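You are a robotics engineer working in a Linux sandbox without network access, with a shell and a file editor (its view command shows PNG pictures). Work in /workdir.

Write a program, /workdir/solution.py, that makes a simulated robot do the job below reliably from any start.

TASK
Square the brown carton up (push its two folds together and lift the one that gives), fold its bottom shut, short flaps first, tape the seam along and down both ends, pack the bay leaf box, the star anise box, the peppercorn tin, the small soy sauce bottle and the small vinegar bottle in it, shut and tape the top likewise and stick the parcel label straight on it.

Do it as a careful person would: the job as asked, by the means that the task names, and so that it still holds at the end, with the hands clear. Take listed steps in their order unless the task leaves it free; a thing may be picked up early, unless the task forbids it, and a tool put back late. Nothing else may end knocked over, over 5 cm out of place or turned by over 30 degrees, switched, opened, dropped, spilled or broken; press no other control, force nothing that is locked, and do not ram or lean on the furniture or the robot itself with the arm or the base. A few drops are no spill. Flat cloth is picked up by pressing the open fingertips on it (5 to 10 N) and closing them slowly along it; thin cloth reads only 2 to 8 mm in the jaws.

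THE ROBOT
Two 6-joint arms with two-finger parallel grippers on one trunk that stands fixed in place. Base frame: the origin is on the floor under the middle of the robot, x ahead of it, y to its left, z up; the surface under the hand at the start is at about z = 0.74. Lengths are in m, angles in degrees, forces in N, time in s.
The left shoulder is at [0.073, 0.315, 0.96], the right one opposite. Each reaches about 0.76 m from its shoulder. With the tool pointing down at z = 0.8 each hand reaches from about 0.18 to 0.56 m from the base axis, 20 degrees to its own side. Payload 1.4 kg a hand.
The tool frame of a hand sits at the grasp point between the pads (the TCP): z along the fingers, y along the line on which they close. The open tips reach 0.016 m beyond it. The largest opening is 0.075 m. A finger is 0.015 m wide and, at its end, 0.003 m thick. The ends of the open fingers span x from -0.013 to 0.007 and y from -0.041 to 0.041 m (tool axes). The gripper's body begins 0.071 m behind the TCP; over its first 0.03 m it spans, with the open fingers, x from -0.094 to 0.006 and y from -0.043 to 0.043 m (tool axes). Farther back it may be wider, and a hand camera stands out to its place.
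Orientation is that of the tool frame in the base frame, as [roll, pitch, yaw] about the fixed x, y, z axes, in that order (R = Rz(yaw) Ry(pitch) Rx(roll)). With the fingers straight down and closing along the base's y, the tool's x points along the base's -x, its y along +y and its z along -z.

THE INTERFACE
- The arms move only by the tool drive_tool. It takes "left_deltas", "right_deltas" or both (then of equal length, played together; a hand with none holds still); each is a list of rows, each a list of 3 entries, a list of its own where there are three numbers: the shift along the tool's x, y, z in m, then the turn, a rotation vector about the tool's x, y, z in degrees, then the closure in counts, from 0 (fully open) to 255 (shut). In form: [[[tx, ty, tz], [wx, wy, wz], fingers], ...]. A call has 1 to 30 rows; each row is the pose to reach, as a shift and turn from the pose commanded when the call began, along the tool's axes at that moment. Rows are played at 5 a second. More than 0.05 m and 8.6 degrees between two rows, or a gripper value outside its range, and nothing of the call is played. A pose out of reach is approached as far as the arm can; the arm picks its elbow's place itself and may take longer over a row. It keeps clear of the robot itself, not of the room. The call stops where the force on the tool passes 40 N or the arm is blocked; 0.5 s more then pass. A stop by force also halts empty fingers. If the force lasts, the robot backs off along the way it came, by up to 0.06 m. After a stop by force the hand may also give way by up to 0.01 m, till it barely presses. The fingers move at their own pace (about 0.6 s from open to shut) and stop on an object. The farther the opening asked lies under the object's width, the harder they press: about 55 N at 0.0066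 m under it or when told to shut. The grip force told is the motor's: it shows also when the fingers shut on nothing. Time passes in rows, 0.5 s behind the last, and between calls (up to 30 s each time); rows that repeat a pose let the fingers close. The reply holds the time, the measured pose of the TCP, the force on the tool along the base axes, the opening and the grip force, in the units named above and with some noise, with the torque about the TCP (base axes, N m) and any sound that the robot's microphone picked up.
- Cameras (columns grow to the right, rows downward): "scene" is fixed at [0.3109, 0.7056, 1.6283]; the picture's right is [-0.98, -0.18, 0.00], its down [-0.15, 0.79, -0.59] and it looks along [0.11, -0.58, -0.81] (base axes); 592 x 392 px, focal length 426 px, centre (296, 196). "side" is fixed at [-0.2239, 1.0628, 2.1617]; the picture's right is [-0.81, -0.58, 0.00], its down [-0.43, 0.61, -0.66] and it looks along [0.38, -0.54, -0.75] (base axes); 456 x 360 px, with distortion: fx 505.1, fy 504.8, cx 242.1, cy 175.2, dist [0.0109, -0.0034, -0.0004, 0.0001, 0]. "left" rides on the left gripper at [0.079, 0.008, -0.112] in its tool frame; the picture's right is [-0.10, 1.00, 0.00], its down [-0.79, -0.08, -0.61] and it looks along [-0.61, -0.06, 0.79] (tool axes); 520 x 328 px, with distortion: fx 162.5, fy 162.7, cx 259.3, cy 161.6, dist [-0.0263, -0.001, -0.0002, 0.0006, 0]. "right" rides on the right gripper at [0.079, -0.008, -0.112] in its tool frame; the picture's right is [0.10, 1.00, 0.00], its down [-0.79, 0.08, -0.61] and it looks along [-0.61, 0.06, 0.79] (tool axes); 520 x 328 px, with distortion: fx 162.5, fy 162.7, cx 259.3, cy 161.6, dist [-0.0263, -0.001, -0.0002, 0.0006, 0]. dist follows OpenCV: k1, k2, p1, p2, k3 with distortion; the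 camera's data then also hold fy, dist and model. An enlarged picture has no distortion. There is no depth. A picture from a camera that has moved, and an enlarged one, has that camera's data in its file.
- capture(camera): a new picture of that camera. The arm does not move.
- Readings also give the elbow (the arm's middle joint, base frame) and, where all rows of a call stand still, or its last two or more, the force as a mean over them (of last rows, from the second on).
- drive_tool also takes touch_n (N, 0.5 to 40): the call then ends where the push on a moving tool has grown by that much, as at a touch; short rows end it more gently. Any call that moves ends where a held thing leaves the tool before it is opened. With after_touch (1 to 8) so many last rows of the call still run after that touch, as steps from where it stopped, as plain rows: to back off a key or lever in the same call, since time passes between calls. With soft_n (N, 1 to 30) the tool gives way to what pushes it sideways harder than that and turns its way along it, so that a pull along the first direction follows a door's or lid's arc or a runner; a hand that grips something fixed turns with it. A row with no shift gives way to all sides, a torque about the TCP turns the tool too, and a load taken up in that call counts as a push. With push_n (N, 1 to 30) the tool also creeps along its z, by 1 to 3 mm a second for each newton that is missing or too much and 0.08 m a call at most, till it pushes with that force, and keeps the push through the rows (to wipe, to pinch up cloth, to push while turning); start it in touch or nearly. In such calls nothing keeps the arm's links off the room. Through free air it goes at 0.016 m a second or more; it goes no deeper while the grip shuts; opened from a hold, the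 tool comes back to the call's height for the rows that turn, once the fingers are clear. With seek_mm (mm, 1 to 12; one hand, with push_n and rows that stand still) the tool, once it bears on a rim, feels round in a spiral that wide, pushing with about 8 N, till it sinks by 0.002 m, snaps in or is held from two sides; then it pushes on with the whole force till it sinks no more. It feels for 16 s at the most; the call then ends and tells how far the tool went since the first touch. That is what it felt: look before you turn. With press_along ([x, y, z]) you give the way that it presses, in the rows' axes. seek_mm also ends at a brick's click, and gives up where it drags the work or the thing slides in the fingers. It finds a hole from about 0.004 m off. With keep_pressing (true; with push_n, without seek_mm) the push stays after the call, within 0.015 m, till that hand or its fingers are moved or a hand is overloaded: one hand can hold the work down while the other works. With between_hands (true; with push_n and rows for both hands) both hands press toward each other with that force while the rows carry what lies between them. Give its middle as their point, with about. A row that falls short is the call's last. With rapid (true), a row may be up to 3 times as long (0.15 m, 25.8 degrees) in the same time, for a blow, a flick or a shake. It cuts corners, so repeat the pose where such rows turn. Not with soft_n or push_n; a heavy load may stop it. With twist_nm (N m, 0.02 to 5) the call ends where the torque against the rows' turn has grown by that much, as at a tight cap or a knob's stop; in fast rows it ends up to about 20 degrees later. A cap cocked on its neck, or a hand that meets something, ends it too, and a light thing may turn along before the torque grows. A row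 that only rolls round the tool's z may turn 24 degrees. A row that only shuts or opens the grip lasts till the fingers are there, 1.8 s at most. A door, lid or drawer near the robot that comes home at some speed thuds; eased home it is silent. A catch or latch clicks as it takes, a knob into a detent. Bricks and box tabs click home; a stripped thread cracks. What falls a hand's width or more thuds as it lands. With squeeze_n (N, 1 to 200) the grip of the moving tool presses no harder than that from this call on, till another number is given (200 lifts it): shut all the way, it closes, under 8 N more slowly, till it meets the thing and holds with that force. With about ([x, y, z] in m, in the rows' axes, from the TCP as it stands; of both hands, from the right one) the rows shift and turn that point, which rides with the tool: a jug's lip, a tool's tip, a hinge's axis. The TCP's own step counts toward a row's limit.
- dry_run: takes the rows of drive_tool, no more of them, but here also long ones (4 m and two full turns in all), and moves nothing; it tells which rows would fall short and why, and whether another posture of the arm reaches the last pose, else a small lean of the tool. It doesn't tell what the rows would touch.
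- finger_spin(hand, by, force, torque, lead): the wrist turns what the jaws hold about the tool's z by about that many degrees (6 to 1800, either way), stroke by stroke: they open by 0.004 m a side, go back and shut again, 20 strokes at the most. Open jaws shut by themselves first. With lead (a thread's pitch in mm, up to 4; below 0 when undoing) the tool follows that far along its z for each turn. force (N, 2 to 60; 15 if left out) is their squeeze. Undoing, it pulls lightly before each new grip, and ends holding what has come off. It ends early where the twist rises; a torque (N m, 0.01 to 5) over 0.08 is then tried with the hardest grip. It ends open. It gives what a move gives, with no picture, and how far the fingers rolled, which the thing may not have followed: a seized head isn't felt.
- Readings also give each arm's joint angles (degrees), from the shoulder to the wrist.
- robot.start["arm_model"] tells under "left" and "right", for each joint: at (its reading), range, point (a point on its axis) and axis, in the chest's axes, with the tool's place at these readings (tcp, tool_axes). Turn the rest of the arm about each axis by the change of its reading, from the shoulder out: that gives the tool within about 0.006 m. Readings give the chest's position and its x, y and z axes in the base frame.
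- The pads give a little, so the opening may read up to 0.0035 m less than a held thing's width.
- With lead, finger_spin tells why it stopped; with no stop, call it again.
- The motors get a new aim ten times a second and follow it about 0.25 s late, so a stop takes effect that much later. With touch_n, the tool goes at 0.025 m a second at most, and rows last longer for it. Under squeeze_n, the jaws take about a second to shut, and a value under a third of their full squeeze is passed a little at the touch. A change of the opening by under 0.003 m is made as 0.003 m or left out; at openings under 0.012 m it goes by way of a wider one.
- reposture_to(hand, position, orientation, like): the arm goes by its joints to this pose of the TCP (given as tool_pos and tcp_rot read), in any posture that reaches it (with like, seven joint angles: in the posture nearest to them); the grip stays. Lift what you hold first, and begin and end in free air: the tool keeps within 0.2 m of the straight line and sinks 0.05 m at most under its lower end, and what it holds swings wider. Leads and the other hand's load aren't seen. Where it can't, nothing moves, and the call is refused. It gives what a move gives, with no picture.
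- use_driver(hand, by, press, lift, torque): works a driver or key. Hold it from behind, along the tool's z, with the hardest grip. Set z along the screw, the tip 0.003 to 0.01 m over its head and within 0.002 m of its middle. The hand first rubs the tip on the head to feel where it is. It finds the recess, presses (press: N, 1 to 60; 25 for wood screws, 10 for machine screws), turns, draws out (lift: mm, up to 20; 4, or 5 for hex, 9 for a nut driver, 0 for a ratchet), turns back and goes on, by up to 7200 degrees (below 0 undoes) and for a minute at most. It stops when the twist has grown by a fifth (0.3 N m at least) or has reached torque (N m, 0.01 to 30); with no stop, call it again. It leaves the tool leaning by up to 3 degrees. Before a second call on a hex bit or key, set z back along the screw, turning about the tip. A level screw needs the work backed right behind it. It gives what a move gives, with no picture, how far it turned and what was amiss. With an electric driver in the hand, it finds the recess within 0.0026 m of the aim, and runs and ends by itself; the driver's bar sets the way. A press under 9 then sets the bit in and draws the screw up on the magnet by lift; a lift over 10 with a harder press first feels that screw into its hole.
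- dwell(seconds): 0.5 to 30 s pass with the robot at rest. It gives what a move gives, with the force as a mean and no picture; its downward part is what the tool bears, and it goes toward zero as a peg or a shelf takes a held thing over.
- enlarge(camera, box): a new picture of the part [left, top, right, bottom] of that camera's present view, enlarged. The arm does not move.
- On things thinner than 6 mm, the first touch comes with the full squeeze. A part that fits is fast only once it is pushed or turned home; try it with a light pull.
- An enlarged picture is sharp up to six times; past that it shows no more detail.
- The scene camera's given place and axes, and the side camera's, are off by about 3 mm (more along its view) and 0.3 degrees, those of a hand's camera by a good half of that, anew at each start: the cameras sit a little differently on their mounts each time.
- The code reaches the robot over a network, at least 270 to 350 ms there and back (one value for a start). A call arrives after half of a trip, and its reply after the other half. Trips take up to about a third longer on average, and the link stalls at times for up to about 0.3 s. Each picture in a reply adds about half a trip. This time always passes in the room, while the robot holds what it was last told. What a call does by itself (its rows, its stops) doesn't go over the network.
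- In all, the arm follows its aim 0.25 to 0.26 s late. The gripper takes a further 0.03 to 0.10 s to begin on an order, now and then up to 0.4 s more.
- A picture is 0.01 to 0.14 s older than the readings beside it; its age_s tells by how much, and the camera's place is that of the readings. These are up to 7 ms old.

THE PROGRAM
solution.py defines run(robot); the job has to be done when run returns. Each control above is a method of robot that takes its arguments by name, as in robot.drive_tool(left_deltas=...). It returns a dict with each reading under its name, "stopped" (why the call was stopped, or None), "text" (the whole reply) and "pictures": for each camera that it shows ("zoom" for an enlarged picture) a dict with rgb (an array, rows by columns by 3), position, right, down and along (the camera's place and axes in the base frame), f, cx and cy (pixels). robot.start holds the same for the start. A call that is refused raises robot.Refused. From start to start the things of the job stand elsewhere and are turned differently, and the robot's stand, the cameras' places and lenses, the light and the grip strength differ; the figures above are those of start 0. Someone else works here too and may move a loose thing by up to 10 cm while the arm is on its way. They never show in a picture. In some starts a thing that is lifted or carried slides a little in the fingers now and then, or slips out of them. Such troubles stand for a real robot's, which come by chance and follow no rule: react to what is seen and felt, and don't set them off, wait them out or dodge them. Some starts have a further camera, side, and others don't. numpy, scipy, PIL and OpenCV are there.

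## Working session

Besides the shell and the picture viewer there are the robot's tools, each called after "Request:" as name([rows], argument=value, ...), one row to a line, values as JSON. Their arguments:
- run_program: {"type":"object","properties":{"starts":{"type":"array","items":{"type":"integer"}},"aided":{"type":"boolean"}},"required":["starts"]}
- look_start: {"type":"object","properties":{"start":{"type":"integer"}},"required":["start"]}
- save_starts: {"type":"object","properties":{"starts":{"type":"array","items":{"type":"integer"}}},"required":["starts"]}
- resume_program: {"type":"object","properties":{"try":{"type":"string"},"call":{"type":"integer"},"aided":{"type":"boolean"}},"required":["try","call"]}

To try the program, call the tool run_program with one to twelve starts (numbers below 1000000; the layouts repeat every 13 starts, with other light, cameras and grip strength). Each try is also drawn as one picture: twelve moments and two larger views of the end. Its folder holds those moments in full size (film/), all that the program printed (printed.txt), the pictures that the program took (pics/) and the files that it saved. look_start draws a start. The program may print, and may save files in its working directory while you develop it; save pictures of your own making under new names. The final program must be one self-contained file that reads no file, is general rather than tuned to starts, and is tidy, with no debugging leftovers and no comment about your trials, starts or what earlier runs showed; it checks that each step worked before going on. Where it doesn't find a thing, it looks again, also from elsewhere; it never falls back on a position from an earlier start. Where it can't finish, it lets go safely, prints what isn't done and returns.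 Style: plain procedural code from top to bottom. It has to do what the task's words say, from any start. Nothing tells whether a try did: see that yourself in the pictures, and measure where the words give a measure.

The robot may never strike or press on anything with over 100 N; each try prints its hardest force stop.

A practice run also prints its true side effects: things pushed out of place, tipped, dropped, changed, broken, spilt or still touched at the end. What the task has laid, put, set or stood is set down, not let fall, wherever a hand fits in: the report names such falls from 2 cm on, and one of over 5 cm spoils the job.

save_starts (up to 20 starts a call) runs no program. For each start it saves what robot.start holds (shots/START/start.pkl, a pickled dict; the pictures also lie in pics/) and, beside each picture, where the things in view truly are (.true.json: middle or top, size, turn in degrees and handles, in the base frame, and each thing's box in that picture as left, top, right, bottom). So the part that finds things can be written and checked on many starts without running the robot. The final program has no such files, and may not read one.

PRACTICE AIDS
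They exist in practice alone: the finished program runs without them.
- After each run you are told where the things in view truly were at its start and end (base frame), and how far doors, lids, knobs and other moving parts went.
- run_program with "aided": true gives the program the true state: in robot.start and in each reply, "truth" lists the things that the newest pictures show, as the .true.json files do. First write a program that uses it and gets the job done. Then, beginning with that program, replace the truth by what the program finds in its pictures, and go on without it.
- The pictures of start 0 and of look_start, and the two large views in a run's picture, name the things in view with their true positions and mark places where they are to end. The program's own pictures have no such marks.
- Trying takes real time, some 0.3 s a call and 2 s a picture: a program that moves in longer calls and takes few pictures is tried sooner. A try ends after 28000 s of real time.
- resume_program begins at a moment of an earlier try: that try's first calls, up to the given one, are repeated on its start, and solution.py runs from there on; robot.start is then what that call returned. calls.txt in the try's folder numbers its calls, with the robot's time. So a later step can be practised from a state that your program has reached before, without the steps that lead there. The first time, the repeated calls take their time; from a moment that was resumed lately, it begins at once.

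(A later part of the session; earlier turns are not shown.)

```bash
cd /workdir && cat new/c_move.py && cat new/z_run.py && wc -l new/*.py
```

```text
# ---------------------------------------------------------------- moving

WIDE = 0.075
MOST_LAG = (0.1, 18.0)  # a tool that stays farther behind its command counts as blocked


def begin(robot):
    load_arms(robot.start)
    S.update(robot=robot, reply=robot.start, things={}, opening=dict.fromkeys(HANDS, WIDE), trim=dict.fromkeys(HANDS, NONE))
    S.update(held=dict.fromkeys(HANDS), load=dict.fromkeys(HANDS), adrift={}, other_ways=[])
    S.update(sent={hand: read_pose(hand) for hand in HANDS}, told={hand: read_pose(hand) for hand in HANDS})


def read_pose(hand):
    reply = S["reply"]
    return pose(reply[hand + "_tool_pos"], Rot.from_euler("xyz", reply[hand + "_tcp_rot"], degrees=True).as_matrix())


def truly(hand, T):
    return forward(ARM[hand], inverse(READ[hand], T))[0]


def as_read(hand, T):
    """The pose to ask for so that the tool, with the weight it bears, truly comes to T; kept within the joints' ends."""
    arm, held = READ[hand], S["held"][hand]
    if held and held["name"] == "gun":
        T = pushing(hand, T, GUN_WEIGHT * UP, np.cross(T[:3, :3] @ apply(inv(held["grip"]), GUN_MIDDLE), GUN_WEIGHT * UP))
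    q = inverse(ARM[hand], T)
    return forward(arm, np.clip(q, np.maximum(arm["low"] + 1.5, [-999, -999, 19, -999, -999, -999]), arm["high"] - 1.5))[0]


def here(hand):
    return truly(hand, read_pose(hand))


def told(hand):
    return S["told"][hand]


def tip_of(hand):
    return apply(here(hand), TIP)


def width(hand):
    return S["reply"][hand + "_grip_width"]


def tip_at(place, R, point=TIP):
    return pose(place - R @ point, R)


def hold(hand, name, grip, balls):
    """Notes that a hand has taken a thing from its place; the grip and the balls that fill the thing are in its own frame."""
    S["held"][hand], S["load"][hand] = dict(name=name, grip=grip, place=S["things"].pop(name), width=width(hand)), carried(inv(grip), balls)


def empty(hand):
    S["held"][hand] = S["load"][hand] = None


def start_afresh(hands):
    for hand in hands:
        S["sent"][hand], S["told"][hand], S["adrift"][hand] = read_pose(hand), here(hand), 0


def anchor(hand):
    """After a stop or a row that fell short the robot's command is not quite the one noted here; a move by the joints makes them one."""
    T = S["sent"][hand]
    S["adrift"].pop(hand, None)
    with contextlib.suppress(S["robot"].Refused):
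        S["reply"] = S["robot"].reposture_to(hand=hand, position=T[:3, 3].tolist(), orientation=Rot.from_matrix(T[:3, :3]).as_euler("xyz", degrees=True).tolist(),
                                             like=list(S["reply"][hand + "_joint angles"]))


def note_shortfalls(paths):
    """Adds up by how much the hands' commands have stayed behind the ends of these paths; returns the hands for which that is too much."""
    for hand, rows, by in re.findall(r"(left|right) hand out of reach.*?: row ([\d, ]+).*short by ([\d.]+) m", S["reply"]["text"]):
        rows = [int(row) for row in re.findall(r"\d+", rows)]
        S["adrift"].setdefault(hand, 0)
        if hand in paths and rows[-1] >= len(paths[hand]):
            S["adrift"][hand] += float(by) + apart(paths[hand][min(rows[0], len(paths[hand])) - 1], paths[hand][-1])[0]
    return [hand for hand in paths if S["adrift"].get(hand, 0) > 0.02]


def play(paths, **options):
    """Plays lists of tool poses, one list for each hand that moves; a stop on the way is trouble."""
    fine = {hand: [S["sent"][hand]] for hand in paths}
    for i in range(max(len(path) for path in paths.values())):
        legs = {hand: (fine[hand][-1], as_read(hand, path[min(i, len(path) - 1)])) for hand, path in paths.items()}
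        n = max(len(line(A, B, 0.045, 8.0)) for A, B in legs.values())
        for hand, (A, B) in legs.items():
            fine[hand] += [blend(A, B, (k + 1) / n) for k in range(n)]
    for first in range(1, len(fine[hand]), 30):
        rows = {}
        for hand, path in fine.items():
            closure = round(255 * (1 - S["opening"][hand] / WIDE))
            deltas = [inv(path[first - 1]) @ T for T in path[first:first + 30]]
            rows[hand + "_deltas"] = [[D[:3, 3].tolist(), rotvec(D[:3, :3]).tolist(), closure] for D in deltas]
            S["sent"][hand] = path[first:first + 30][-1]
        S["reply"] = S["robot"].drive_tool(**rows, **options)
        after_call(paths)  #dbg
        if S["reply"]["stopped"]:
            start_afresh(HANDS)
            raise Trouble(f"the arm {S['reply']['stopped']}")
        short = note_shortfalls({hand: path[first:first + 30] for hand, path in fine.items()})
        if short:
            S["told"].update({hand: truly(hand, S["sent"][hand]) for hand in paths})
            start_afresh(short)
            raise FellShort("a pose was out of reach")
    S["told"].update({hand: path[-1] for hand, path in paths.items()})


def route(hand, goals, step=0.03, turn=7.0):
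    return [T for A, B in zip([told(hand)] + list(goals), goals) for T in line(A, B, step, turn)]


def go(hand, *goals, step=0.03, turn=7.0):
    play({hand: route(hand, goals, step, turn)})


def together(goals, step=0.025, turn=7.0):
    play({hand: route(hand, way, step, turn) for hand, way in goals.items()})


def settle(hand, T, tries=2):
    """Makes up for the joints' friction until the tool rests at T."""
    for _ in range(tries):
        now, C = here(hand), told(hand)
        if np.linalg.norm(apply(T, TIP) - apply(now, TIP)) < 0.002:
            break
        go(hand, moved(C, apply(T, TIP) - apply(now, TIP)))


def jaws(hand, opening, **options):
    S["opening"][hand] = opening
    play({hand: [told(hand)] * 2}, **options)


def wait(seconds):
    S["reply"] = S["robot"].dwell(seconds=seconds)


def other_arm(hand):
    """Balls round the other arm and what it holds."""
    other = OTHER[hand]
    balls = outline(other, here(other))
    return balls if S["load"][other] is None else np.vstack([balls, carried(here(other), S["load"][other])])


def way_out(hand, T, blocks):
    """Of some straight ways that lead a hand from T out of the work, the one with the most room."""
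    ways = [line(T, moved(backed(T, back), up * UP + aside), 0.012) for back, up in ((0.07, 0), (0.05, 0.05), (0, 0.09))
            for aside in (NONE, 0.03 * X, -0.03 * X, 0.03 * Y, -0.03 * Y)]
    scores = [ease(hand, np.array(way), blocks, other_arm(hand), width(hand), S["load"][hand], 0.04, 0.0) for way in ways]
    return ways[np.argmax([score.mean() + score.min() for score in scores])]


def way_to(hand, T, blocks, opening=None):
    """A clear path for a hand; where the work is too near for one curve, it begins or ends with a straight stretch."""
    opening = S["opening"][hand] if opening is None else opening
    if hand in S["adrift"]:
        anchor(hand)
    ways = []
    for leave, arrive in ((0, 0), (1, 0), (0, 1), (1, 1)):
        head = [told(hand)] + (way_out(hand, told(hand), blocks)[1::2] if leave else [])
        tail = (way_out(hand, T, blocks)[1::2][::-1] if arrive else []) + [T]
        path, room = passage(hand, head[-1], tail[0], blocks, other_arm(hand), max(opening, width(hand)), S["load"][hand])
        for way in (head[1:], tail[:-1]):
            room = min([room, *ease(hand, np.array(way), blocks, other_arm(hand), width(hand), S["load"][hand], 0.04, 0.0)]) if way else room
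        ways.append((room, head[1:] + path + tail[1:]))
        if room > 0.25:
            break
    room, path = max(ways, key=lambda way: way[0])
    if room < 0.2: log("  travel", hand, "room", round(room, 2), len(ways))  #dbg
    S["opening"][hand], S["trim"][hand] = opening, NONE
    return path


def travel(hand, T, blocks, opening=None):
    """Takes a hand to T along a clear path; where the robot cuts that short, it plans anew from there."""
    for tries_left in (2, 1, 0):
        try:
            play({hand: way_to(hand, T, blocks, opening)})
            break
        except FellShort:
            log("  fell short", hand, mm(apart(here(hand), T)[0]))  #dbg
            if not tries_left:
                raise
    if hand in S["adrift"] or not close(here(hand), T, 0.012, 2.2):
        anchor(hand)
        log("  anchored", hand, np.round(apart(here(hand), T), 3))  #dbg


def pushing(hand, T, force=NONE, moment=NONE):
    """The pose to ask for so that the soft joints hold the tool at T while it gives this force and moment."""
    q = inverse(ARM[hand], T)
    _, points, axes = forward(ARM[hand], q)
    torque = np.cross(axes, T[:3, 3] - points) @ force + axes @ moment
    return forward(ARM[hand], q + np.degrees(torque / STIFFNESS))[0]


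def effort(T, force=NONE, moment=NONE, free=NONE, point=TIP):
    """What a hand is to do: be at T and push; along free, the work decides where its point comes to rest."""
    return T, force, moment, free, point


def servo(efforts, step=0.008):
    """One step of pushing, for one hand or both; learns from where they come to rest and returns by how much they miss."""
    goals, misses = {}, {}
    for hand, (T, force, moment, _, _) in efforts.items():
        goal = moved(pushing(hand, T, force, moment), S["trim"][hand])
        near = blend(T, here(hand), min(1, 0.015 / (apart(T, here(hand))[0] + 1e-6)))
        goals[hand] = [blend(near, goal, 1 / max(1, *np.divide(apart(near, goal), MOST_LAG)))]
    together(goals, step, 5.0)
    for hand, (T, _, _, free, point) in efforts.items():
        misses[hand] = miss = apply(here(hand), point) - apply(T, point)
        S["trim"][hand] = np.clip(S["trim"][hand] - 0.7 * (miss - free * (miss @ free)), -0.035, 0.035)
    D["misses"] = misses  #dbg
    return misses


def rest_pose(hand):
    return pose([0.27, SIDE[hand] * 0.33, 1.0], leaning(0, 22))


def rest(*hands):
    for hand in hands:
        if apart(told(hand), rest_pose(hand))[0] > 0.01:
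            travel(hand, rest_pose(hand), room())


# ---------------------------------------------------------------- the job

STEPS = [
    ("look at the table", survey),
    ("lay the tape gun ready", park_gun),
    ("square the carton up", square_up),
    ("stand the carton on its top flaps", stand_on_flaps),
    ("fold its bottom flaps", lambda: fold_flaps(ON_FLAPS)),
    ("tape its bottom", tape_seam),
    ("turn it over", turn_over),
    ("pack the goods", pack),
    ("fold its top flaps", lambda: fold_flaps(ON_BOTTOM)),
    ("tape its top", tape_seam),
    ("move it off the tape gun's place", shift_carton),
    ("lay the label on it", put_label),
    ("press the label on", press_label),
    ("put the tape gun back", return_gun),
]


def note_loss(hand):
    """Where a hand has lost what it held, that is to be sought below it; what has fallen into the open carton is packed."""
    held = S["held"][hand]
    if held and abs(width(hand) - held["width"]) > 0.006:
        empty(hand)
        T = here(hand) @ inv(held["grip"])
        inside = held["name"] in GOODS and (np.abs(apply(inv(S["things"]["carton"]), T[:3, 3]))[:2] < HALF[:2]).all()
        if not inside:
            S["things"][held["name"]] = placed(*T[:2, 3], held["place"][2, 3], yaw_of(T))


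def let_go():
    """Ends all pushing, takes the hands out of the work and puts back what they still hold."""
    wait(1)
    for hand in HANDS:
        note_loss(hand)
    for hand in sorted(HANDS, key=lambda hand: S["held"][hand] is not None):
        with contextlib.suppress(Trouble, S["robot"].Refused):
            go(hand, here(hand))
            if not S["held"][hand]:
                empty(hand)
                jaws(hand, min(width(hand) + 0.012, WIDE))
            if apart(here(hand), rest_pose(hand))[0] > 0.03:
                play({hand: way_out(hand, told(hand), room())})
            if S["held"][hand]:
                (lay_gun if hand == "right" else stand_good)(S["held"][hand]["place"])
            rest(hand)


def attempt(what, step):
    """Tries a step a few times, each time from how things are found to be; tells whether it was done."""
    for tries in range(4):
        try:
            if tries and S.get("upper"):
                find_carton()
            step()
            return True
        except (Trouble, S["robot"].Refused) as trouble:
            print(f"Could not {what}: {trouble}.")
            if failed(trouble, tries): return False  #dbg
            if "edges" in S:
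                let_go()
    return False


def run(robot):
    begin(robot)
    for n, (what, step) in enumerate(STEPS):
        if skip(n):  #dbg
            continue  #dbg
        if not attempt(what, step):
            print("Not done: " + "; ".join(what for what, _ in STEPS[n:]) + ".")
            return
        checkpoint(n)  #dbg
    print("The carton is packed, taped and labelled.")
   125 new/a_base.py
   179 new/b_arm.py
   231 new/c_move.py
   220 new/d_see.py
   249 new/e_things.py
    64 new/f_shapes.py
   152 new/g_room.py
   122 new/g_sight.py
   111 new/h_gun.py
   244 new/i_open.py
   191 new/j_flaps.py
   202 new/k_tape.py
   148 new/l_turn.py
   209 new/m_pack.py
   189 new/n_label.py
    75 new/z_run.py
  2711 total
```

```bash
cd /workdir && for d in runs/117_*; do echo "== $d"; grep -E "TRIAL|label grip|surface|Could|trouble" $d/log.txt | cut -c1-190; done
```

```text
== runs/117_start1011
surface [393 -98 897] -2 shear 3 dz 7
label grip [-15 -1 40 180] 0.66
TRIAL drag26/4 true [8 4 3] -0.4 5 [76 114 0] [-7 13] | est [10 3] -0.0 0.92 tip [-4 -45 7]
TRIAL drag20/10 true [6 4 3] 0.6 6 [76 114 0] [-7 13] | est [7 4] 1.0 0.92 tip [-4 -45 8]
TRIAL drag26/9 true [6 4 3] -0.4 6 [76 114 0] [-7 14] | est [7 3] 0.2 0.92 tip [-5 -45 8]
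TRIAL drag26/9+6 true [5 4 3] 5.6 6 [76 114 0] [-7 14] | est [7 4] 6.6 0.9 tip [0 -45 9]
TRIAL drag26/9-6 true [6 4 4] -6.4 6 [76 114 0] [-7 15] | est [7 3] -5.6 0.93 tip [-9 -45 9]
TRIAL plain26/4 true [6 3 3] -0.4 5 [76 114 0] [-7 12] | est [9 3] 0.5 0.93 tip [-3 -45 7]
TRIAL plain26/9 true [4 3 3] -0.4 6 [76 114 0] [-8 14] | est [6 2] 0.4 0.91 tip [-5 -46 9]
TRIAL drag26/6 true [7 5 2] -0.4 5 [76 114 0] [-8 13] | est [9 5] 0.8 0.91 tip [-4 -44 7]
TRIAL hover true [9 4 2] -0.4 5 [76 114 0] [-8 12] | est [14 4] 1.4 0.65 tip [-2 -45 7]
TRIAL pressed true [10 3 2] -0.4 4 [76 114 0] [-8 12] | est [15 3] 1.8 0.56 tip [-1 -46 7]
TRIAL free true [12 0 -8] -0.4 0 [76 114 0] [-8 -7] | est [15 3] -2.0 0.91 tip [234 -104 84]
== runs/117_start1012
surface [445 74 897] -1 shear 4 dz 6
label grip [30 1 40 180] 0.74
TRIAL drag26/4 true [0 10 2] -3.3 0 [76 114 0] [-6 10] | est [0 13] -4.5 0.95 tip [8 -44 8]
== runs/117_start1013
surface [474 -47 897] -13 shear 2 dz 7
label grip [45 1 40 180] 0.71
TRIAL drag26/4 true [-1 6 2] -3.2 0 [76 114 0] [-7 12] | est [3 8] -1.9 0.95 tip [14 -43 6]
TRIAL drag20/10 true [0 2 1] -2.2 0 [76 114 0] [-7 9] | est [3 4] -1.6 0.95 tip [16 -47 5]
TRIAL drag26/9 true [-1 6 3] -3.2 0 [76 114 0] [-7 13] | est [3 8] -2.0 0.95 tip [14 -46 9]
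== runs/117_start1014
surface [402 -6 897] 1 shear 3 dz 1
label grip [30 1 32 180] 0.71
TRIAL drag26/4 true [-5 2 14] -0.3 20 [76 114 0] [0 28] | est [4 10] -0.7 0.82 tip [9 -42 14]
TRIAL drag20/10 true [-5 -1 8] 1.7 8 [76 114 0] [-1 18] | est [0 1] 1.3 0.82 tip [10 -45 13]
TRIAL drag26/9 true [-4 1 11] 0.7 9 [76 114 0] [0 22] | est [1 5] -0.2 0.82 tip [10 -43 16]
TRIAL drag26/9+6 true [-5 0 11] 6.7 10 [76 114 0] [-1 22] | est [1 3] 7.5 0.8 tip [14 -41 15]
TRIAL drag26/9-6 true [-5 -2 11] -3.3 9 [76 114 0] [-1 22] | est [1 1] -4.4 0.83 tip [5 -44 15]
TRIAL plain26/4 true [-11 -4 10] 3.7 8 [76 114 0] [-1 20] | est [-6 -2] 3.3 0.77 tip [6 -43 14]
TRIAL plain26/9 true [-9 -4 10] 3.7 10 [76 114 0] [-1 22] | est [-4 -2] 3.6 0.79 tip [8 -44 15]
TRIAL drag26/6 true [-5 -1 10] 1.7 9 [76 114 0] [-1 20] | est [1 3] 0.1 0.81 tip [9 -43 13]
TRIAL hover true [-5 -1 10] 1.7 9 [76 114 0] [-1 20] | est [2 3] 10.3 0.63 tip [9 -43 13]
TRIAL pressed true [-3 -2 9] 0.7 6 [76 114 0] [-1 19] | est [3 -41] 7.5 0.64 tip [11 -43 12]
TRIAL free true [5 -3 -1] 0.7 0 [76 114 0] [-2 0] | est [3 -3] 0.5 0.89 tip [321 -131 86]
== runs/117_start1015
surface [498 -24 897] -2 shear -1 dz 3
label grip [45 1 32 180] 0.75
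TRIAL drag26/4 true [0 2 8] -1.1 16 [76 114 0] [-2 19] | est [9 10] -1.4 0.84 tip [15 -43 9]
TRIAL drag20/10 true [-1 -1 6] 0.9 6 [76 114 0] [-3 15] | est [6 4] 2.5 0.86 tip [15 -45 9]
TRIAL drag26/9 true [2 0 7] -2.1 0 [76 114 0] [-3 16] | est [7 5] -2.0 0.88 tip [15 -44 10]
TRIAL drag26/9+6 true [3 0 5] 3.9 1 [76 114 0] [-5 15] | est [8 5] 5.4 0.87 tip [21 -42 8]
TRIAL drag26/9-6 true [1 1 7] -8.1 1 [76 114 0] [-3 17] | est [6 6] -8.7 0.9 tip [10 -47 9]
TRIAL plain26/4 true [0 -17 20] -1.1 103 [76 114 0] [-3 43] | est [14 -34] 2.2 0.54 tip [15 -41 36]
TRIAL plain26/9 true [-2 -39 9] -1.1 170 [76 114 0] [-3 21] | est [-6 -64] -10.6 0.61 tip [15 -46 14]
TRIAL drag26/6 true [1 5 6] -2.1 0 [76 114 0] [-3 15] | est [5 10] -3.1 0.88 tip [15 -42 8]
TRIAL hover true [0 4 6] -2.1 0 [76 114 0] [-3 16] | est [3 8] -2.0 0.79 tip [15 -42 8]
TRIAL pressed true [3 6 0] -3.1 11 [76 114 0] [-17 16] | est [25 -36] 35.3 0.48 tip [17 -40 8]
TRIAL free true [38 -6 -11] -3.1 2 [76 114 0] [-13 -9] | est [31 -12] -4.5 0.94 tip [310 -209 83]
== runs/117_start1016
surface [494 -57 897] 2 shear 2 dz 5
label grip [45 1 32 180] 0.75
TRIAL drag26/4 true [4 9 4] -4.7 4 [76 114 0] [-5 13] | est [8 8] -4.0 0.96 tip [16 -43 6]
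TRIAL drag20/10 true [1 4 5] -0.7 12 [76 114 0] [-5 15] | est [6 4] -1.8 0.94 tip [16 -45 9]
TRIAL drag26/9 true [2 5 7] -2.7 11 [76 114 0] [-5 18] | est [7 5] -2.5 0.92 tip [16 -43 10]
TRIAL drag26/9+6 true [2 1 5] 1.3 1 [76 114 0] [-5 15] | est [6 0] 2.7 0.96 tip [21 -44 7]
TRIAL drag26/9-6 true [-1 -4 5] -8.7 0 [76 114 0] [-5 15] | est [2 -5] -8.3 0.96 tip [10 -48 6]
TRIAL plain26/4 true [-4 -6 4] -2.7 0 [76 114 0] [-6 14] | est [-2 -6] -2.5 0.96 tip [15 -48 5]
TRIAL plain26/9 true [-3 -7 6] -2.7 3 [76 114 0] [-6 17] | est [-1 -6] -2.6 0.97 tip [16 -48 8]
TRIAL drag26/6 true [0 -1 3] -2.7 0 [76 114 0] [-7 13] | est [2 -1] -2.3 0.96 tip [17 -44 4]
TRIAL hover true [0 -1 3] -2.7 0 [76 114 0] [-7 13] | est [-4 -4] -1.5 0.88 tip [16 -45 5]
TRIAL pressed true [2 1 3] -3.7 1 [76 114 0] [-8 13] | est [-14 -17] -7.6 0.46 tip [18 -43 4]
TRIAL free true [6 -5 -7] -3.7 0 [76 114 0] [-8 -6] | est [-1 -11] -3.3 0.92 tip [265 -223 81]
== runs/117_start1017
surface [407 111 897] 7 shear 0 dz -1
label grip [30 1 32 180] 0.79
TRIAL drag26/4 true [-3 12 9] -6.5 0 [76 114 0] [1 16] | est [5 14] -5.0 0.96 tip [8 -43 13]
== runs/117_start1018
surface [381 28 897] 3 shear 3 dz 1
label grip [30 1 32 180] 0.72
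TRIAL drag26/4 true [2 8 16] 1.2 23 [76 114 0] [0 32] | est [8 9] 0.5 0.83 tip [9 -41 14]
TRIAL drag20/10 true [4 7 9] 2.2 9 [76 114 0] [-1 19] | est [6 5] 1.9 0.84 tip [11 -43 13]
TRIAL drag26/9 true [2 8 11] 2.2 10 [76 114 0] [0 22] | est [5 5] 0.8 0.83 tip [9 -43 16]
TRIAL drag26/9+6 true [2 7 11] 8.2 10 [76 114 0] [0 22] | est [4 5] 6.6 0.81 tip [14 -42 15]
TRIAL drag26/9-6 true [2 6 11] -3.8 10 [76 114 0] [0 22] | est [5 4] -4.7 0.84 tip [3 -44 15]
TRIAL plain26/4 true [-3 4 10] 3.2 9 [76 114 0] [-1 21] | est [0 1] 3.0 0.83 tip [7 -44 14]
TRIAL plain26/9 true [-1 4 10] 3.2 10 [76 114 0] [-1 22] | est [2 1] 2.9 0.82 tip [9 -45 15]
TRIAL drag26/6 true [3 9 10] 2.2 10 [76 114 0] [-1 20] | est [5 6] 1.4 0.83 tip [10 -42 14]
TRIAL hover true [3 8 10] 2.2 9 [76 114 0] [-1 20] | est [5 6] 3.5 0.71 tip [10 -43 14]
TRIAL pressed true [4 8 9] 1.2 9 [76 114 0] [-2 20] | est [10 -35] 16.1 0.57 tip [10 -43 13]
TRIAL free true [15 6 -3] 1.2 0 [76 114 0] [-3 -2] | est [14 5] 0.6 0.93 tip [353 -118 88]
== runs/117_start1019
surface [369 -108 897] -4 shear 2 dz 3
label grip [-15 -1 40 180] 0.68
TRIAL drag26/4 true [14 0 17] -1.8 27 [76 114 0] [0 35] | est [16 5] 1.7 0.69 tip [-3 -44 11]
TRIAL drag20/10 true [13 2 7] -1.8 3 [76 114 0] [-1 14] | est [15 2] -1.9 0.96 tip [-2 -46 12]
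TRIAL drag26/9 true [12 5 6] -1.8 4 [76 114 0] [-3 16] | est [13 4] -2.8 0.97 tip [-4 -44 12]
TRIAL drag26/9+6 true [10 5 5] 4.2 4 [76 114 0] [-5 16] | est [12 6] 4.0 0.96 tip [0 -44 12]
TRIAL drag26/9-6 true [11 5 5] -7.8 5 [76 114 0] [-5 15] | est [12 4] -8.0 0.97 tip [-10 -43 11]
TRIAL plain26/4 true [11 5 2] -1.8 4 [76 114 0] [-8 12] | est [13 4] -3.0 0.96 tip [-3 -44 9]
TRIAL plain26/9 true [9 2 3] -1.8 5 [76 114 0] [-8 14] | est [11 1] -2.5 0.96 tip [-4 -46 10]
TRIAL drag26/6 true [10 5 3] -1.8 5 [76 114 0] [-8 14] | est [12 4] -1.6 0.97 tip [-6 -44 9]
TRIAL hover true [13 4 3] -2.8 4 [76 114 0] [-7 13] | est [11 3] -2.2 0.9 tip [-2 -45 10]
TRIAL pressed true [13 2 -9] -2.8 20 [76 114 0] [-30 12] | est [8 -1] 15.3 0.41 tip [-1 -45 9]
TRIAL free true [18 1 -7] -1.8 2 [76 114 0] [-9 -5] | est [9 -5] -2.8 0.94 tip [228 -71 89]
== runs/117_start1020
surface [395 -108 897] 3 shear 3 dz 3
label grip [-30 -1 40 180] 0.56
TRIAL drag26/4 true [3 2 10] 5.8 16 [76 114 0] [-1 21] | est [3 8] 0.9 0.79 tip [-10 -44 12]
TRIAL drag20/10 true [0 1 7] 5.8 11 [76 114 0] [-3 18] | est [1 2] 1.6 0.84 tip [-10 -47 11]
TRIAL drag26/9 true [2 3 8] 4.8 15 [76 114 0] [-4 21] | est [1 6] 0.1 0.82 tip [-9 -45 12]
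TRIAL drag26/9+6 true [0 2 7] 10.8 14 [76 114 0] [-5 20] | est [0 3] 6.4 0.82 tip [-5 -46 11]
TRIAL drag26/9-6 true [-1 3 4] -1.2 13 [76 114 0] [-9 16] | est [1 2] -2.3 0.83 tip [-14 -45 8]
TRIAL plain26/4 true [-4 1 3] 4.8 14 [76 114 0] [-9 16] | est [-3 -1] 2.8 0.8 tip [-9 -47 7]
TRIAL plain26/9 true [-5 1 4] 4.8 14 [76 114 0] [-10 18] | est [-5 0] 2.0 0.81 tip [-10 -47 9]
TRIAL drag26/6 true [-5 2 1] 6.8 15 [76 114 0] [-12 15] | est [-5 0] 4.2 0.79 tip [-10 -47 5]
TRIAL hover true [-5 2 1] 6.8 15 [76 114 0] [-12 14] | est [1 1] 6.6 0.53 tip [-10 -47 5]
TRIAL pressed true [-5 2 1] 6.8 15 [76 114 0] [-12 14] | est [-5 3] 7.2 0.41 tip [-10 -47 5]
TRIAL free true [-7 -1 -13] 9.8 0 [76 114 0] [-14 -13] | est [-46 -19] 11.5 0.8 tip [215 -126 87]
```

```bash
cd /workdir && cat new/g_sight.py && grep -n "LABEL" new/e_things.py new/f_shapes.py new/g_room.py && grep -n "def press_down" -A22 new/*.py && grep -n "def press_room" -A12 new/*.py
```

```text
# ---------------------------------------------------------------- finding the squared carton by its edges

def edge_maps(picture):
    """For a fine and a coarse search, and eight directions each: how much more of an edge there is at a pixel than round about."""
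    if "edges" not in picture:
        logs = np.log(cv2.GaussianBlur(picture["rgb"].astype(np.float32), (0, 0), 0.9) + 10)
        shades = np.dstack([logs.mean(2), 1.5 * (logs[..., 0] - logs[..., 2])])
        gx, gy = (cv2.Sobel(shades, cv2.CV_32F, *order) / 8 for order in ((1, 0), (0, 1)))
        fine, coarse = [], []
        for angle in np.arange(8) * 22.5:
            over, along = (np.linalg.norm(float(cos(a)) * gx + float(sin(a)) * gy, axis=2) for a in (angle, angle + 90))
            edge = np.maximum(over - 1.5 * along, 0)
            edge /= edge + 0.025
            wide = cv2.dilate(cv2.GaussianBlur(edge, (0, 0), 1), np.ones((7, 7), np.uint8))
            fine.append(cv2.GaussianBlur(edge, (0, 0), 1.3) - cv2.blur(edge, (31, 31)))
            coarse.append(cv2.GaussianBlur(wide, (0, 0), 1.5) - cv2.blur(wide, (41, 41)))
        picture["edges"] = np.vstack(fine), np.vstack(coarse)
    return picture["edges"]


def carton_edges(upper, lower):
    """Points on the carton's edges and the edges' directions there, in its own frame."""
    lines = [([a * ON_SIDE, b * END, -HALF[2]], [a * ON_SIDE, b * END, HALF[2]]) for a in (-1, 1) for b in (-1, 1)]
    if upper == SHUT:
        lines += [([x, -END, TOP], [x, END, TOP]) for x in (-TAPE / 2, TAPE / 2)]
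    for name, (F, low, high) in panels(upper, lower).items():
        if "wall" not in name:
            angle = (lower if "below" in name else upper)[name.split()[0]]
            rim = apply(F, [[x, CARD / 2 if angle < 70 else CARD, z] for x, z in ((low[0], 0), (low[0], high[2]), (high[0], high[2]), (high[0], 0))])
            lines += (list(zip(rim, rim[1:])) if angle < 70 else []) + ([(rim[0], rim[3])] if angle > 30 else [])
    rows = [np.r_[p, unit(np.subtract(b, a))] for a, b in lines for p in np.linspace(a, b, 2 * round(np.linalg.norm(np.subtract(b, a)) / 0.01) + 1)[1::2]]
    return np.array(rows)


def unhidden(points, eye, upper, lower):
    """Which points, in the carton's frame, none of its panels hides from an eye."""
    free, starts = np.ones(len(points), bool), points + 0.008 * unit(eye - points)
    for F, low, high in panels(upper, lower).values():
        a, b = apply(inv(F), starts) - CARD / 2 * Y, apply(inv(F), eye) - CARD / 2 * Y
        share = a[:, 1] / (a[:, 1] - b[1] + 1e-9)
        hit = (a + share[:, None] * (b - a))[:, ::2]
        free &= ~((share > 0) & (share < 1) & (hit > np.array(low)[::2] - 0.003).all(1) & (hit < np.array(high)[::2] + 0.003).all(1))
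    return free


def edge_match(picture, edges, B, level):
    """For each of many poses of the carton, the sum of the edge map over its edges' points, and how many of them are in sight."""
    places = B[:, None, :3, 3] + edges[:, :3] @ B[:, :3, :3].transpose(0, 2, 1)
    uv, distance = project(picture, places)
    way = project(picture, places + 0.004 * edges[:, 3:] @ B[:, :3, :3].transpose(0, 2, 1))[0] - uv
    weight = (sample(picture["sight"], uv, cv2.INTER_NEAREST) > distance + 0.01) * np.minimum(np.linalg.norm(way, axis=-1) / 3, 1)
    uv[..., 1] += np.round(np.arctan2(-way[..., 0], way[..., 1]) * 8 / math.pi) % 8 * len(picture["rgb"])
    return (weight * sample(edge_maps(picture)[level], uv)).sum(1), weight.sum(1)


def fit_carton(pictures, within, turn, before, upper, lower):
    """The carton, shifted and turned on the table from where it was before, as it best fits the pictures; its walls' shear; and how clearly it shows."""
    edges, loose = carton_edges(upper, lower), upper == lower == OPEN

    def poses(numbers, sheared=True):
        shear = np.eye(3) + sheared * loose * (rot(UP, numbers[:, 3]) - np.eye(3)) * X
        return pose(before[:3, 3] + numbers[:, :3] * (X + Y), rot(UP, numbers[:, 2]) @ before[:3, :3] @ shear)

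    def judge(near, level, every=1):
        back = inv(poses(near[None], False)[0])
        shown = [edges[unhidden(edges[:, :3], apply(back, picture["T"][:3, 3]), upper, lower)][::every] for picture in pictures]
        return lambda numbers: np.sum([edge_match(picture, own, poses(numbers), level) for picture, own in zip(pictures, shown) if len(own)], 0)

    tries = np.pad(lattice((-within, -within), (within, within), 0.007, np.arange(-turn, turn + 1, 4)), ((0, 0), (0, 1)))
    rough, results = judge(np.zeros(4), 1, 3), []
    for start in [np.zeros(4)] + peaks(tries, np.concatenate([rough(part)[0] for part in np.array_split(tries, len(tries) // 2000)]), 4, 0.02):
        for level, spread in [(1, [0.005, 0.005, 3, 6])] * (1 + loose) + [(0, [0.003, 0.003, 1.5, 2.5])]:
            fine = judge(start, level)
            start = best_of(lambda numbers: fine(numbers)[0], start, spread, 4, 80)[0]
        results.append((*fine(start[None])[:, 0], start))
    total, count, best = max(results, key=lambda result: result[0])
    rival = max([other for other, _, numbers in results if np.linalg.norm((numbers - best)[:3] * [1, 1, 0.002]) > 0.02] + [0])
    D.setdefault("fits", []).append("%.2f/%.2f/%d" % (total / (count + 40), 1 - rival / max(total, 1e-6), count))  #dbg
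    return poses(best[None], False)[0], loose * best[3], total / (count + 40) * (1 if rival < 0.87 * total else 0.5)


def expect(B, upper, lower):
    """Notes how the carton is about to lie, and that it may instead be found as it was."""
    S["other_ways"] = [(S["things"]["carton"], S["upper"], S["lower"])]
    S["things"]["carton"], S["upper"], S["lower"] = B, dict(upper), dict(lower)


def find_carton(free=HANDS):
    """Finds the squared carton anew, at need with the free hands looking from elsewhere; tells whether it has stayed where it was."""
    before, pictures = S["things"]["carton"], []
    ways = [(before, S["upper"], S["lower"])] + S["other_ways"]
    for k, (radius, within, turn) in enumerate(((0.22, 0.13, 32), (0.32, 0.13, 64), (0.36, 0.2, 88))):
        stations = look_out(free if k == 2 else (), before[:3, 3])
        pictures = pictures * (k < 2) + glance(before[:3, 3], radius)
        fits = [(*fit_carton(pictures, within, turn, *way), *way[1:]) for way in ways]
        B, shear, score, upper, lower = max(fits, key=lambda fit: fit[2] * (1.2 if fit is fits[0] else 1))
        carton_seen(pictures, B, fits)  #dbg
        if score > 0.13:
            S.update(shear=shear, upper=upper, lower=lower, other_ways=[])
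            return has_stayed("carton", B, stations)
    raise Trouble("the carton is not to be seen as it should stand")


def stands():
    return S["things"]["carton"][2, 2] > 0.9


def tape_shows(pictures):
    """For spots along the shut carton's seam and down its ends: 1 if they show tape, which is redder than the card beside it, -1 if they are bare, 0 if unseen."""
    B = S["things"]["carton"]
    spots = np.array([[0, y, TOP, *UP] for y in np.linspace(-0.1, 0.1, 11)] + [[0, s * END, TOP - z, *(s * Y)] for s in (-1, 1) for z in (0.012, 0.022, 0.032, 0.042)])
    places = np.stack([apply(B, spots[:, :3] + x * X) for x in (-0.008, 0, 0.008, -0.047, -0.037, 0.037, 0.047)])
    best = np.full(len(spots), -9.0)
    for picture in pictures:
        logs = np.log(cv2.GaussianBlur(picture["rgb"].astype(np.float32), (0, 0), 1.2) + 5)
        red = sample(logs[..., 0] - logs[..., 1], project(picture, places)[0])
        seen = in_sight(picture, places).all(0) & ((unit(picture["T"][:3, 3] - places[0]) * (spots[:, 3:] @ B[:3, :3].T)).sum(1) > 0.25)
        best[seen] = np.maximum(best, red[:3].mean(0) - red[3:].mean(0))[seen]
    log("  tape", (np.maximum(best, -0.99) * 100).round().astype(int))  #dbg
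    return np.where(best > np.where(spots[:, 5] > 0, 0.085, 0.025), 1, -1) * (best > -9)


new/e_things.py:69:LABEL_PROBES = brick("bright", [-0.038, -0.057, -0.001], [0.038, 0.057, 0], "Z")
new/e_things.py:70:HALF_LABEL_PROBES = np.vstack([LABEL_PROBES, weighed(frame_of("dull", [-0.038, -0.057], [0.038, 0.057], 0.012), 2)])
new/e_things.py:71:HALF_LABEL_PROBES = HALF_LABEL_PROBES[HALF_LABEL_PROBES[:, 1] > 0]
new/g_room.py:79:        T, score = find(pictures, np.vstack([LABEL_PROBES, weighed(FEEDER_PROBES, 0.5)]), TABLE + 0.075, low, high, np.arange(-140, -39, 10), 1.3 * step)
new/k_tape.py:24:def press_down(T, force):
new/k_tape.py-25-    """Brings the left fingertips from above to the top of the carton at the pose T and presses there."""
new/k_tape.py-26-    travel("left", moved(T, 0.04 * UP), room(), 0.0)
new/k_tape.py-27-    for above, push in ((0.015, 0), (0, 0.4 * force), (0, force)):
new/k_tape.py-28-        servo({"left": effort(moved(T, above * UP), -push * UP, free=UP * (above == 0))})
new/k_tape.py-29-
new/k_tape.py-30-
new/k_tape.py-31-def steadying(B):
new/k_tape.py-32-    """The left hand's pose for holding the carton down beside the seam while the gun is at its left end, and the room it has."""
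new/k_tape.py-33-    score = press_room(B, STEADIES, room("carton", "gun"), np.vstack([gun_outline(B, *stop) for stop in GUN_WAY[3:]]))
new/k_tape.py-34-    k = (np.minimum(score, 0.65) + 0.2 * score + STEADIES[:, :2, 3] @ [-8, 2]).argmax()
new/k_tape.py-35-    return STEADIES[k], score[k]
new/k_tape.py-36-
new/k_tape.py-37-
new/k_tape.py-38-def taping_place(height):
new/k_tape.py-39-    load = carried(inv(WORKING), GUN_BALLS)
new/k_tape.py-40-    needs = [("right", rolling(*stop) @ WORKING, 0.022, load) for stop in GUN_WAY[::-1]]
new/k_tape.py-41-    needs += [("left", T, 0.045, None) for T in (on_roof(0), on_roof(0.09), backed(corner_grip("near", 46, S["slant"]), 0.038))]
new/k_tape.py-42-    needs += [(hand, pose((PIVOT if height == ON_FLAPS else WAIST) + 0.035 * SIDE[hand] * X) @ nips(hand)[0][::2], WIDE, None) for hand in HANDS]
new/k_tape.py-43-
new/k_tape.py-44-    def between_hands(B):
new/k_tape.py-45-        first = ease("left", B @ on_roof(0)[None], (), np.vstack([gun_outline(B, *stop) for stop in GUN_WAY[:3]]), 0.045)[0]
new/k_tape.py-46-        log("     ", B[:2, 3], round(yaw_of(B)), first.round(2), steadying(B)[1].round(2)) if S.get("verbose") else None  #dbg
new/k_tape.py:19:def press_room(B, poses, blocks, balls):
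new/k_tape.py-20-    """The room that the left hand has for pressing on the shut carton at B with each of some poses."""
new/k_tape.py-21-    return np.min([ease("left", moved(B @ poses, above * UP), blocks + carton_blocks(B, SHUT, SHUT), balls) for above in (0, 0.04)], 0)
new/k_tape.py-22-
new/k_tape.py-23-
new/k_tape.py-24-def press_down(T, force):
new/k_tape.py-25-    """Brings the left fingertips from above to the top of the carton at the pose T and presses there."""
new/k_tape.py-26-    travel("left", moved(T, 0.04 * UP), room(), 0.0)
new/k_tape.py-27-    for above, push in ((0.015, 0), (0, 0.4 * force), (0, force)):
new/k_tape.py-28-        servo({"left": effort(moved(T, above * UP), -push * UP, free=UP * (above == 0))})
new/k_tape.py-29-
new/k_tape.py-30-
new/k_tape.py-31-def steadying(B):
```

```bash
cd /workdir && cat new/k_tape.py && grep -n "def glance" -A22 new/*.py | cut -d: -f2- | cut -c1-200 && grep -n "def look_out" -A16 new/*.py | cut -c1-200
```

```text
# ---------------------------------------------------------------- taping a seam

LOW, LEVEL, RIM = TOP - 0.058, TOP + ROLLER_RADIUS, END + ROLLER_RADIUS
GUN_WAY = [(-END - 0.035, LOW, 86), (-RIM, TOP + 0.02, 86), (0.0, LEVEL, 75), (0.07, LEVEL, 40), (RIM, TOP, 40), (RIM + 0.02, TOP, 40), (RIM, LOW, 64), (RIM, LOW, 40)]
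STEADIES = np.array([tip_at([x, y, TOP], leaning(way, tilt, roll)) for x in (0.035, 0.048, 0.06) for y in (0.05, 0.01, -0.03) for way in (-120, -150)
                     for tilt in (38, 48) for roll in range(-180, 180, 30)])


def on_roof(above):
    """The left hand, in the carton's frame, with a fingertip on each long flap."""
    return tip_at([0, 0.08, TOP + above], aim([0, -sin(47), -cos(47)], X))


def gun_outline(B, *stop):
    T = B @ rolling(*stop) @ WORKING
    return np.vstack([outline("right", T), carried(B @ rolling(*stop), GUN_BALLS)])


def press_room(B, poses, blocks, balls):
    """The room that the left hand has for pressing on the shut carton at B with each of some poses."""
    return np.min([ease("left", moved(B @ poses, above * UP), blocks + carton_blocks(B, SHUT, SHUT), balls) for above in (0, 0.04)], 0)


def press_down(T, force):
    """Brings the left fingertips from above to the top of the carton at the pose T and presses there."""
    travel("left", moved(T, 0.04 * UP), room(), 0.0)
    for above, push in ((0.015, 0), (0, 0.4 * force), (0, force)):
        servo({"left": effort(moved(T, above * UP), -push * UP, free=UP * (above == 0))})


def steadying(B):
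    """The left hand's pose for holding the carton down beside the seam while the gun is at its left end, and the room it has."""
    score = press_room(B, STEADIES, room("carton", "gun"), np.vstack([gun_outline(B, *stop) for stop in GUN_WAY[3:]]))
    k = (np.minimum(score, 0.65) + 0.2 * score + STEADIES[:, :2, 3] @ [-8, 2]).argmax()
    return STEADIES[k], score[k]


def taping_place(height):
    load = carried(inv(WORKING), GUN_BALLS)
    needs = [("right", rolling(*stop) @ WORKING, 0.022, load) for stop in GUN_WAY[::-1]]
    needs += [("left", T, 0.045, None) for T in (on_roof(0), on_roof(0.09), backed(corner_grip("near", 46, S["slant"]), 0.038))]
    needs += [(hand, pose((PIVOT if height == ON_FLAPS else WAIST) + 0.035 * SIDE[hand] * X) @ nips(hand)[0][::2], WIDE, None) for hand in HANDS]

    def between_hands(B):
        first = ease("left", B @ on_roof(0)[None], (), np.vstack([gun_outline(B, *stop) for stop in GUN_WAY[:3]]), 0.045)[0]
        log("     ", B[:2, 3], round(yaw_of(B)), first.round(2), steadying(B)[1].round(2)) if S.get("verbose") else None  #dbg
        return min(first, steadying(B)[1])

    return best_place(needs, height, np.arange(35, 71, 5), between_hands, leftmost=0.0)[0]


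def press_roof():
    """Presses both long flaps shut with the left hand, and keeps them so."""
    for _ in range(4):
        travel("left", S["things"]["carton"] @ on_roof(0.095), room(), WIDE)
        stayed = find_carton(["left"])
        if S["upper"] != SHUT and not close(S["things"]["carton"], S["taping place"], 0.025, 9):
            drag("near", pinch_long_flap("near"), S["taping place"])
        elif stayed:
            break
    B = S["things"]["carton"]
    go("left", B @ on_roof(0.065), step=0.015)
    shutting = [(0.04, 2, WIDE), (0.03, 7, 0.065), (0.02, 10, 0.05), (0.01, 12, 0.04)] if S["upper"] != SHUT else [(0.012, 0, 0.034), (0, 6, 0.034)]
    for above, force, S["opening"]["left"] in [(0.055, 0, WIDE), *shutting, (0, 15, 0.034), (0, 15, 0.034)]:
        miss = servo({"left": effort(B @ on_roof(above), -force * UP, free=UP * (above == 0))})["left"]
    log("  roof", mm(miss), truth_line("roof"))  #dbg
    if abs(miss[2]) > 0.012:
        raise Trouble("the long flaps do not lie flat")
    expect(B, SHUT, S["lower"])


def roll_to(y, z, slope, way, force):
    """Takes the gun's roller to y and z over the seam, pushing along a way; returns the y and z where it has got to."""
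    B = S["things"]["carton"]
    G, way = B @ rolling(y, z, slope), B[:3, :3] @ way
    T = G @ WORKING
    moment = np.cross(apply(G, ROLLER) - T[:3, 3], force * way)
    S["trim"]["right"] = S["trim"]["right"] - way * (way @ S["trim"]["right"])
    miss = servo({"right": effort(T, force * way, moment, way, apply(inv(WORKING), ROLLER))}, 0.012)["right"] @ B[:3, :3]
    log("  roll", mm([y, z]), round(slope), round(force, 1), "at", mm(miss + [0, y, z]), "trim", mm(S["trim"]["right"] @ B[:3, :3]), true_roller(), said())  #dbg
    if np.linalg.norm(miss) > 0.075:
        raise Trouble("the tape gun has lost the carton")
    return np.array([y, z]) + miss[1:]


def working_grip():
    if gun_room(S["things"]["gun"], WORKING[None])[0] < 0.15:
        park_gun()
    return WORKING


def bring_gun():
    """Takes the gun to the carton's right end while the left hand keeps the flaps shut; a gun that has sunk in the fingers is gripped anew."""
    for tries in range(4):
        take_gun(working_grip)
        level = np.clip(gun_droop(), -3.5, 3.5)
        if tries == 0:
            press_roof()
        travel("right", S["things"]["carton"] @ rolling(*GUN_WAY[0]) @ WORKING, room())
        droop, held = gun_droop() - level, S["held"]["right"]
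        if droop < 2.5 + tries / 2:
            return
        held["grip"] = pose(HANDLE, rot(Y, -0.7 * droop) @ WORKING[:3, :3])
        S["load"]["right"] = carried(inv(held["grip"]), GUN_BALLS)
        lay_gun(held["place"])
    raise Trouble("the tape gun does not stay put in the fingers")


def roll_on_top(y, slope):
    """Rolls the gun along the carton's top to y; returns the roller's height."""
    z = roll_to(y, LEVEL, slope, -UP, 5)[1]
    if z < LEVEL - 0.016:
        raise Trouble("the tape gun has slipped off the carton's top")
    return z


def set_on_top(y):
    """Lifts the roller over the carton's right edge and sets it down at y, or else a little farther in; returns that y and its height."""
    for start in (y, y + 0.014):
        for back, above, force in ((0.024, 0.016, 0), (0.012, 0.014, 0), (0, 0.01, 0), (0, 0, 2.5), (0, 0, 5)):
            z = roll_to(start - back, LEVEL + above, 86, -UP * (force > 0), force)[1]
        if z > LEVEL - 0.012:
            return start, z
    raise Trouble("the tape gun does not get onto the carton's top")


def tape_up(harder):
    """Rolls the tape up the carton's right end and onto its top; returns where the roller stands.

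    The carton's place is put right by where the wall is felt. As it may only have swayed, the roller also goes back toward the edge."""
    for y in (-RIM - 0.02, -RIM - 0.008):
        roll_to(y, LOW, 86, NONE, 0)
    touch, _, wall = [roll_to(-RIM, LOW, 86, Y, force)[0] for force in (2, 5, 5)]
    heights = np.linspace(LOW, TOP - 0.002, 7)[1:]
    wall = max([roll_to(wall, z, 86, Y, harder + np.interp(z, [TOP - 0.02, TOP], [5, 3.6]))[0] for z in heights][:-1])
    slid, back = max(0, wall + RIM - 0.009), np.clip(wall - touch, 0.003, 0.01) + 0.008 * harder
    S["things"]["carton"] = S["things"]["carton"] @ pose(slid * Y)
    start, top = set_on_top(wall - slid + 0.024)
    for y in np.linspace(start, start - back, 4)[1:]:
        if roll_to(y, LEVEL, 86, -UP, 5 + harder)[1] < top - 0.005:
            return set_on_top(start)[0]
    return y


def tape_along(start):
    """Rolls the tape along the seam, while the left hand moves from the flaps to beside the seam; returns the roller's height."""
    B = S["things"]["carton"]
    for y in np.linspace(start, 0.0, 7)[1:]:
        roll_on_top(y, np.interp(y, [-0.1, -0.03], [86, 75]))
    go("left", here("left"), backed(here("left"), 0.1), step=0.015)
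    travel("left", rest_pose("left"), room(), 0.0)
    for y in np.linspace(0.0, 0.07, 5)[1:]:
        top = roll_on_top(y, np.interp(y, [0, 0.07], [75, 40]))
    press_down(B @ steadying(B)[0], 19)
    for y, force in ((0.085, 6), (0.093, 6), (0.101, 5.5), (0.109, 3.5)):
        roll_to(y, top, 40, -UP, force)
    return top


def tape_down(top, harder):
    """Rolls the tape down the carton's left end, cuts it and takes both hands away."""
    for y, z in ((END + 0.004, top + 0.003), (RIM + 0.02, top), (RIM + 0.02, top - 0.024), (RIM + 0.008, top - 0.024)):
        reached = roll_to(y, z, 40, NONE, 0)
    if reached[1] > top - 0.012:
        raise Trouble("the tape gun does not get over the carton's edge")
    wall = roll_to(RIM, z, 40, -Y, 2.5)[0]
    for z in np.linspace(z, top - LEVEL + LOW, 6):
        wall = max(roll_to(wall, z, 40, -Y, 5.8 + harder)[0], RIM - 0.025)
    for slope in (48, 56, 64):
        roll_to(wall, z, slope, -Y, 4.5)
    roll_to(wall + 0.02, z, 50, NONE, 0)
    go("left", here("left"), backed(here("left"), 0.08), step=0.015)
    rest("left")
    go("right", S["things"]["carton"] @ rolling(wall + 0.03, TOP + 0.07, 50) @ WORKING, step=0.015)


def look_at_tape():
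    """Looks at the shut carton's right end and, for as long as some of the tape does not show, from elsewhere; tells whether none is missing."""
    find_carton()
    pictures, B = [], S["things"]["carton"]
    for hand, place, facing in (("right", [0, -END, 0.03], -Y), ("left", [0, 0.04, TOP], unit(Y + UP)), ("right", [0, -0.04, TOP], UP)):
        travel(hand, lookout(hand, apply(B, place), B[:3, :3] @ facing), room())
        pictures += glance(B[:3, 3])
        for picture in pictures[-3:]: keep("taped", picture["rgb"])  #dbg
        rest(hand)
        shows = tape_shows(pictures)
        if shows.min() > 0:
            break
    return S["upper"] == SHUT and shows.min() >= 0


def tape_seam():
    """Lays one strip of tape up the carton's right end, along the seam and down its left end; after a gap, the next pass presses harder."""
    harder = S.get("harder", 0.0)
    bring_gun()
    tape_down(tape_along(tape_up(harder)), harder)
    lay_gun(S["held"]["right"]["place"])
    S["harder"] = 0.0 if look_at_tape() else harder + 0.7
    if S["harder"]:
        raise Trouble("the tape does not lie all along the seam")


27:def glance(place, radius=0.2, hands=HANDS):
new/g_room.py-28-    """Pictures of a place from the fixed cameras and from those hands that see it."""
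new/g_room.py-29-    pictures = [look(camera, place, radius) for camera in S["whole"]]

new/g_room.py-31-        lens = here(hand) @ pose(LENS)
3, 3]) @ lens[:3, :3] @ [-0.61, 0, 0.79] > 0.55:
new/g_room.py-33-            pictures.append(look(hand))
new/g_room.py-34-    return pictures
new/g_room.py-35-
new/g_room.py-36-

new/g_room.py-38-    """A picture in which some blocks, and whatever is in line with them, count as hidden."""
new/g_room.py-39-    sight, grid = picture["sight"].copy(), np.array(list(itertools.product(np.linspace(-1, 1, 7), repeat=3)))

new/g_room.py-41-        places = apply(inv(back), grid * (half + 0.003))
3, 3]) @ picture["T"][:3, 2] > 0.02]

new/g_room.py-44-            cv2.fillConvexPoly(sight, cv2.convexHull(project(picture, places)[0].astype(np.int32)), 0)
new/g_room.py-45-    return dict(picture, sight=sight, colours=colours(picture))
new/g_room.py-46-
new/g_room.py-47-

new/g_room.py-49-    """A picture in which whatever is seen against the floor or the shelf counts as hidden."""
new/g_room.py:124:def look_out(hands, place):
new/g_room.py-125-    """Sends some hands to where they see a place well; returns where they came from."""
new/g_room.py-126-    stations = {hand: told(hand) for hand in reversed(list(hands))}
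new/g_room.py-127-    for hand in hands:
new/g_room.py-128-        travel(hand, lookout(hand, place), room())
new/g_room.py-129-    return stations
new/g_room.py-130-
new/g_room.py-131-
new/g_room.py-132-def has_stayed(name, T, stations):
new/g_room.py-133-    """Notes a thing's new pose and tells whether it is about the old one; if so, hands that went to look return to their stations."""
new/g_room.py-134-    S["things"][name], stayed = T, close(S["things"][name], T, 0.02, 11)
new/g_room.py-135-    for hand in stations if stayed else ():
new/g_room.py-136-        travel(hand, stations[hand], room())
new/g_room.py-137-    return stayed
new/g_room.py-138-
new/g_room.py-139-
new/g_room.py-140-def look_again(name, hands=HANDS):
```

```bash
cd /workdir && cat runs/116_start1018/printed.txt; grep -n -i -E "stop|force" runs/116_start1018/calls.txt | head -10 | cut -c1-300; wc -l runs/116_start1018/calls.txt; sed -n 1,3p runs/116_start1018/calls.txt | cut -c1-300; ls runs/116_start1018/ runs/116_start1018/film; cat tmp/t21.py | head -60
```

```text
Could not tape its bottom: the tape does not lie all along the seam.
Could not tape its bottom: the arm stopped in row 2 (left hand): the force on the tool passed its limit at 40 N (the readings are from after the stop); the commanded pose is now the measured one.
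The carton is packed, taped and labelled.
1120 runs/116_start1018/calls.txt
1 6.2 s drive_tool
2 13.9 s drive_tool
3 18.7 s drive_tool
runs/116_start1018/:
calls.txt
film
film.png
pics
printed.txt
solution.py

runs/116_start1018/film:
00_0s.png
01_42s.png
02_141s.png
03_202s.png
04_367s.png
05_521s.png
06_802s.png
07_1113s.png
08_1381s.png
09_1614s.png
10_1985s.png
11_2245s.png
"""t21.py out batch start... : per run, the zoom pictures right after the bottom's taping and at the end"""
import sys,glob,cv2,numpy as np
rows=[]
def load(f,tag):
    im=cv2.imread(f); h,w=im.shape[:2]; c=int(h*0.6)
    im=im[int(h*.06):int(h*.94),max(0,w//2-c):w//2+c]
    im=cv2.resize(im,(330,250),interpolation=cv2.INTER_AREA).astype(np.float32)/255
    im=((im/np.percentile(im,99)).clip(0,1)**0.65*255).astype(np.uint8)
    hsv=cv2.cvtColor(im,cv2.COLOR_BGR2HSV); hsv[...,1]=np.clip(hsv[...,1]*1.3,0,255); im=cv2.cvtColor(hsv,cv2.COLOR_HSV2BGR)
    cv2.putText(im,tag,(4,16),0,0.5,(0,255,255),2); return im
for s in sys.argv[3:]:
    d=f'/workdir/runs/{sys.argv[2]}_start{s}/pics/'
    fs=sorted(glob.glob(d+'*.png'),key=lambda f:int(f.split('/')[-1].split('_')[0]))
    ns=[int(f.split('/')[-1].split('_')[0]) for f in fs]
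    gaps=[i for i in range(1,len(ns)) if 68<=ns[i]-ns[i-1]<=115]
    def zooms(g):
        return [f for f in fs[g:g+11] if 'zoom' in f]
    z=zooms(gaps[0]); allz=[f for f in fs if 'zoom' in f]
    pick=[z[2],z[3],z[5],zooms(gaps[-1])[5] if len(zooms(gaps[-1]))>5 else z[0],allz[-2],allz[-1]]
    rows.append(np.hstack([load(f,s+' '+f.split('/')[-1][:-9]) for f in pick]))
cv2.imwrite(f'/workdir/tmp/{sys.argv[1]}.jpg',np.vstack(rows),[1,90])
```

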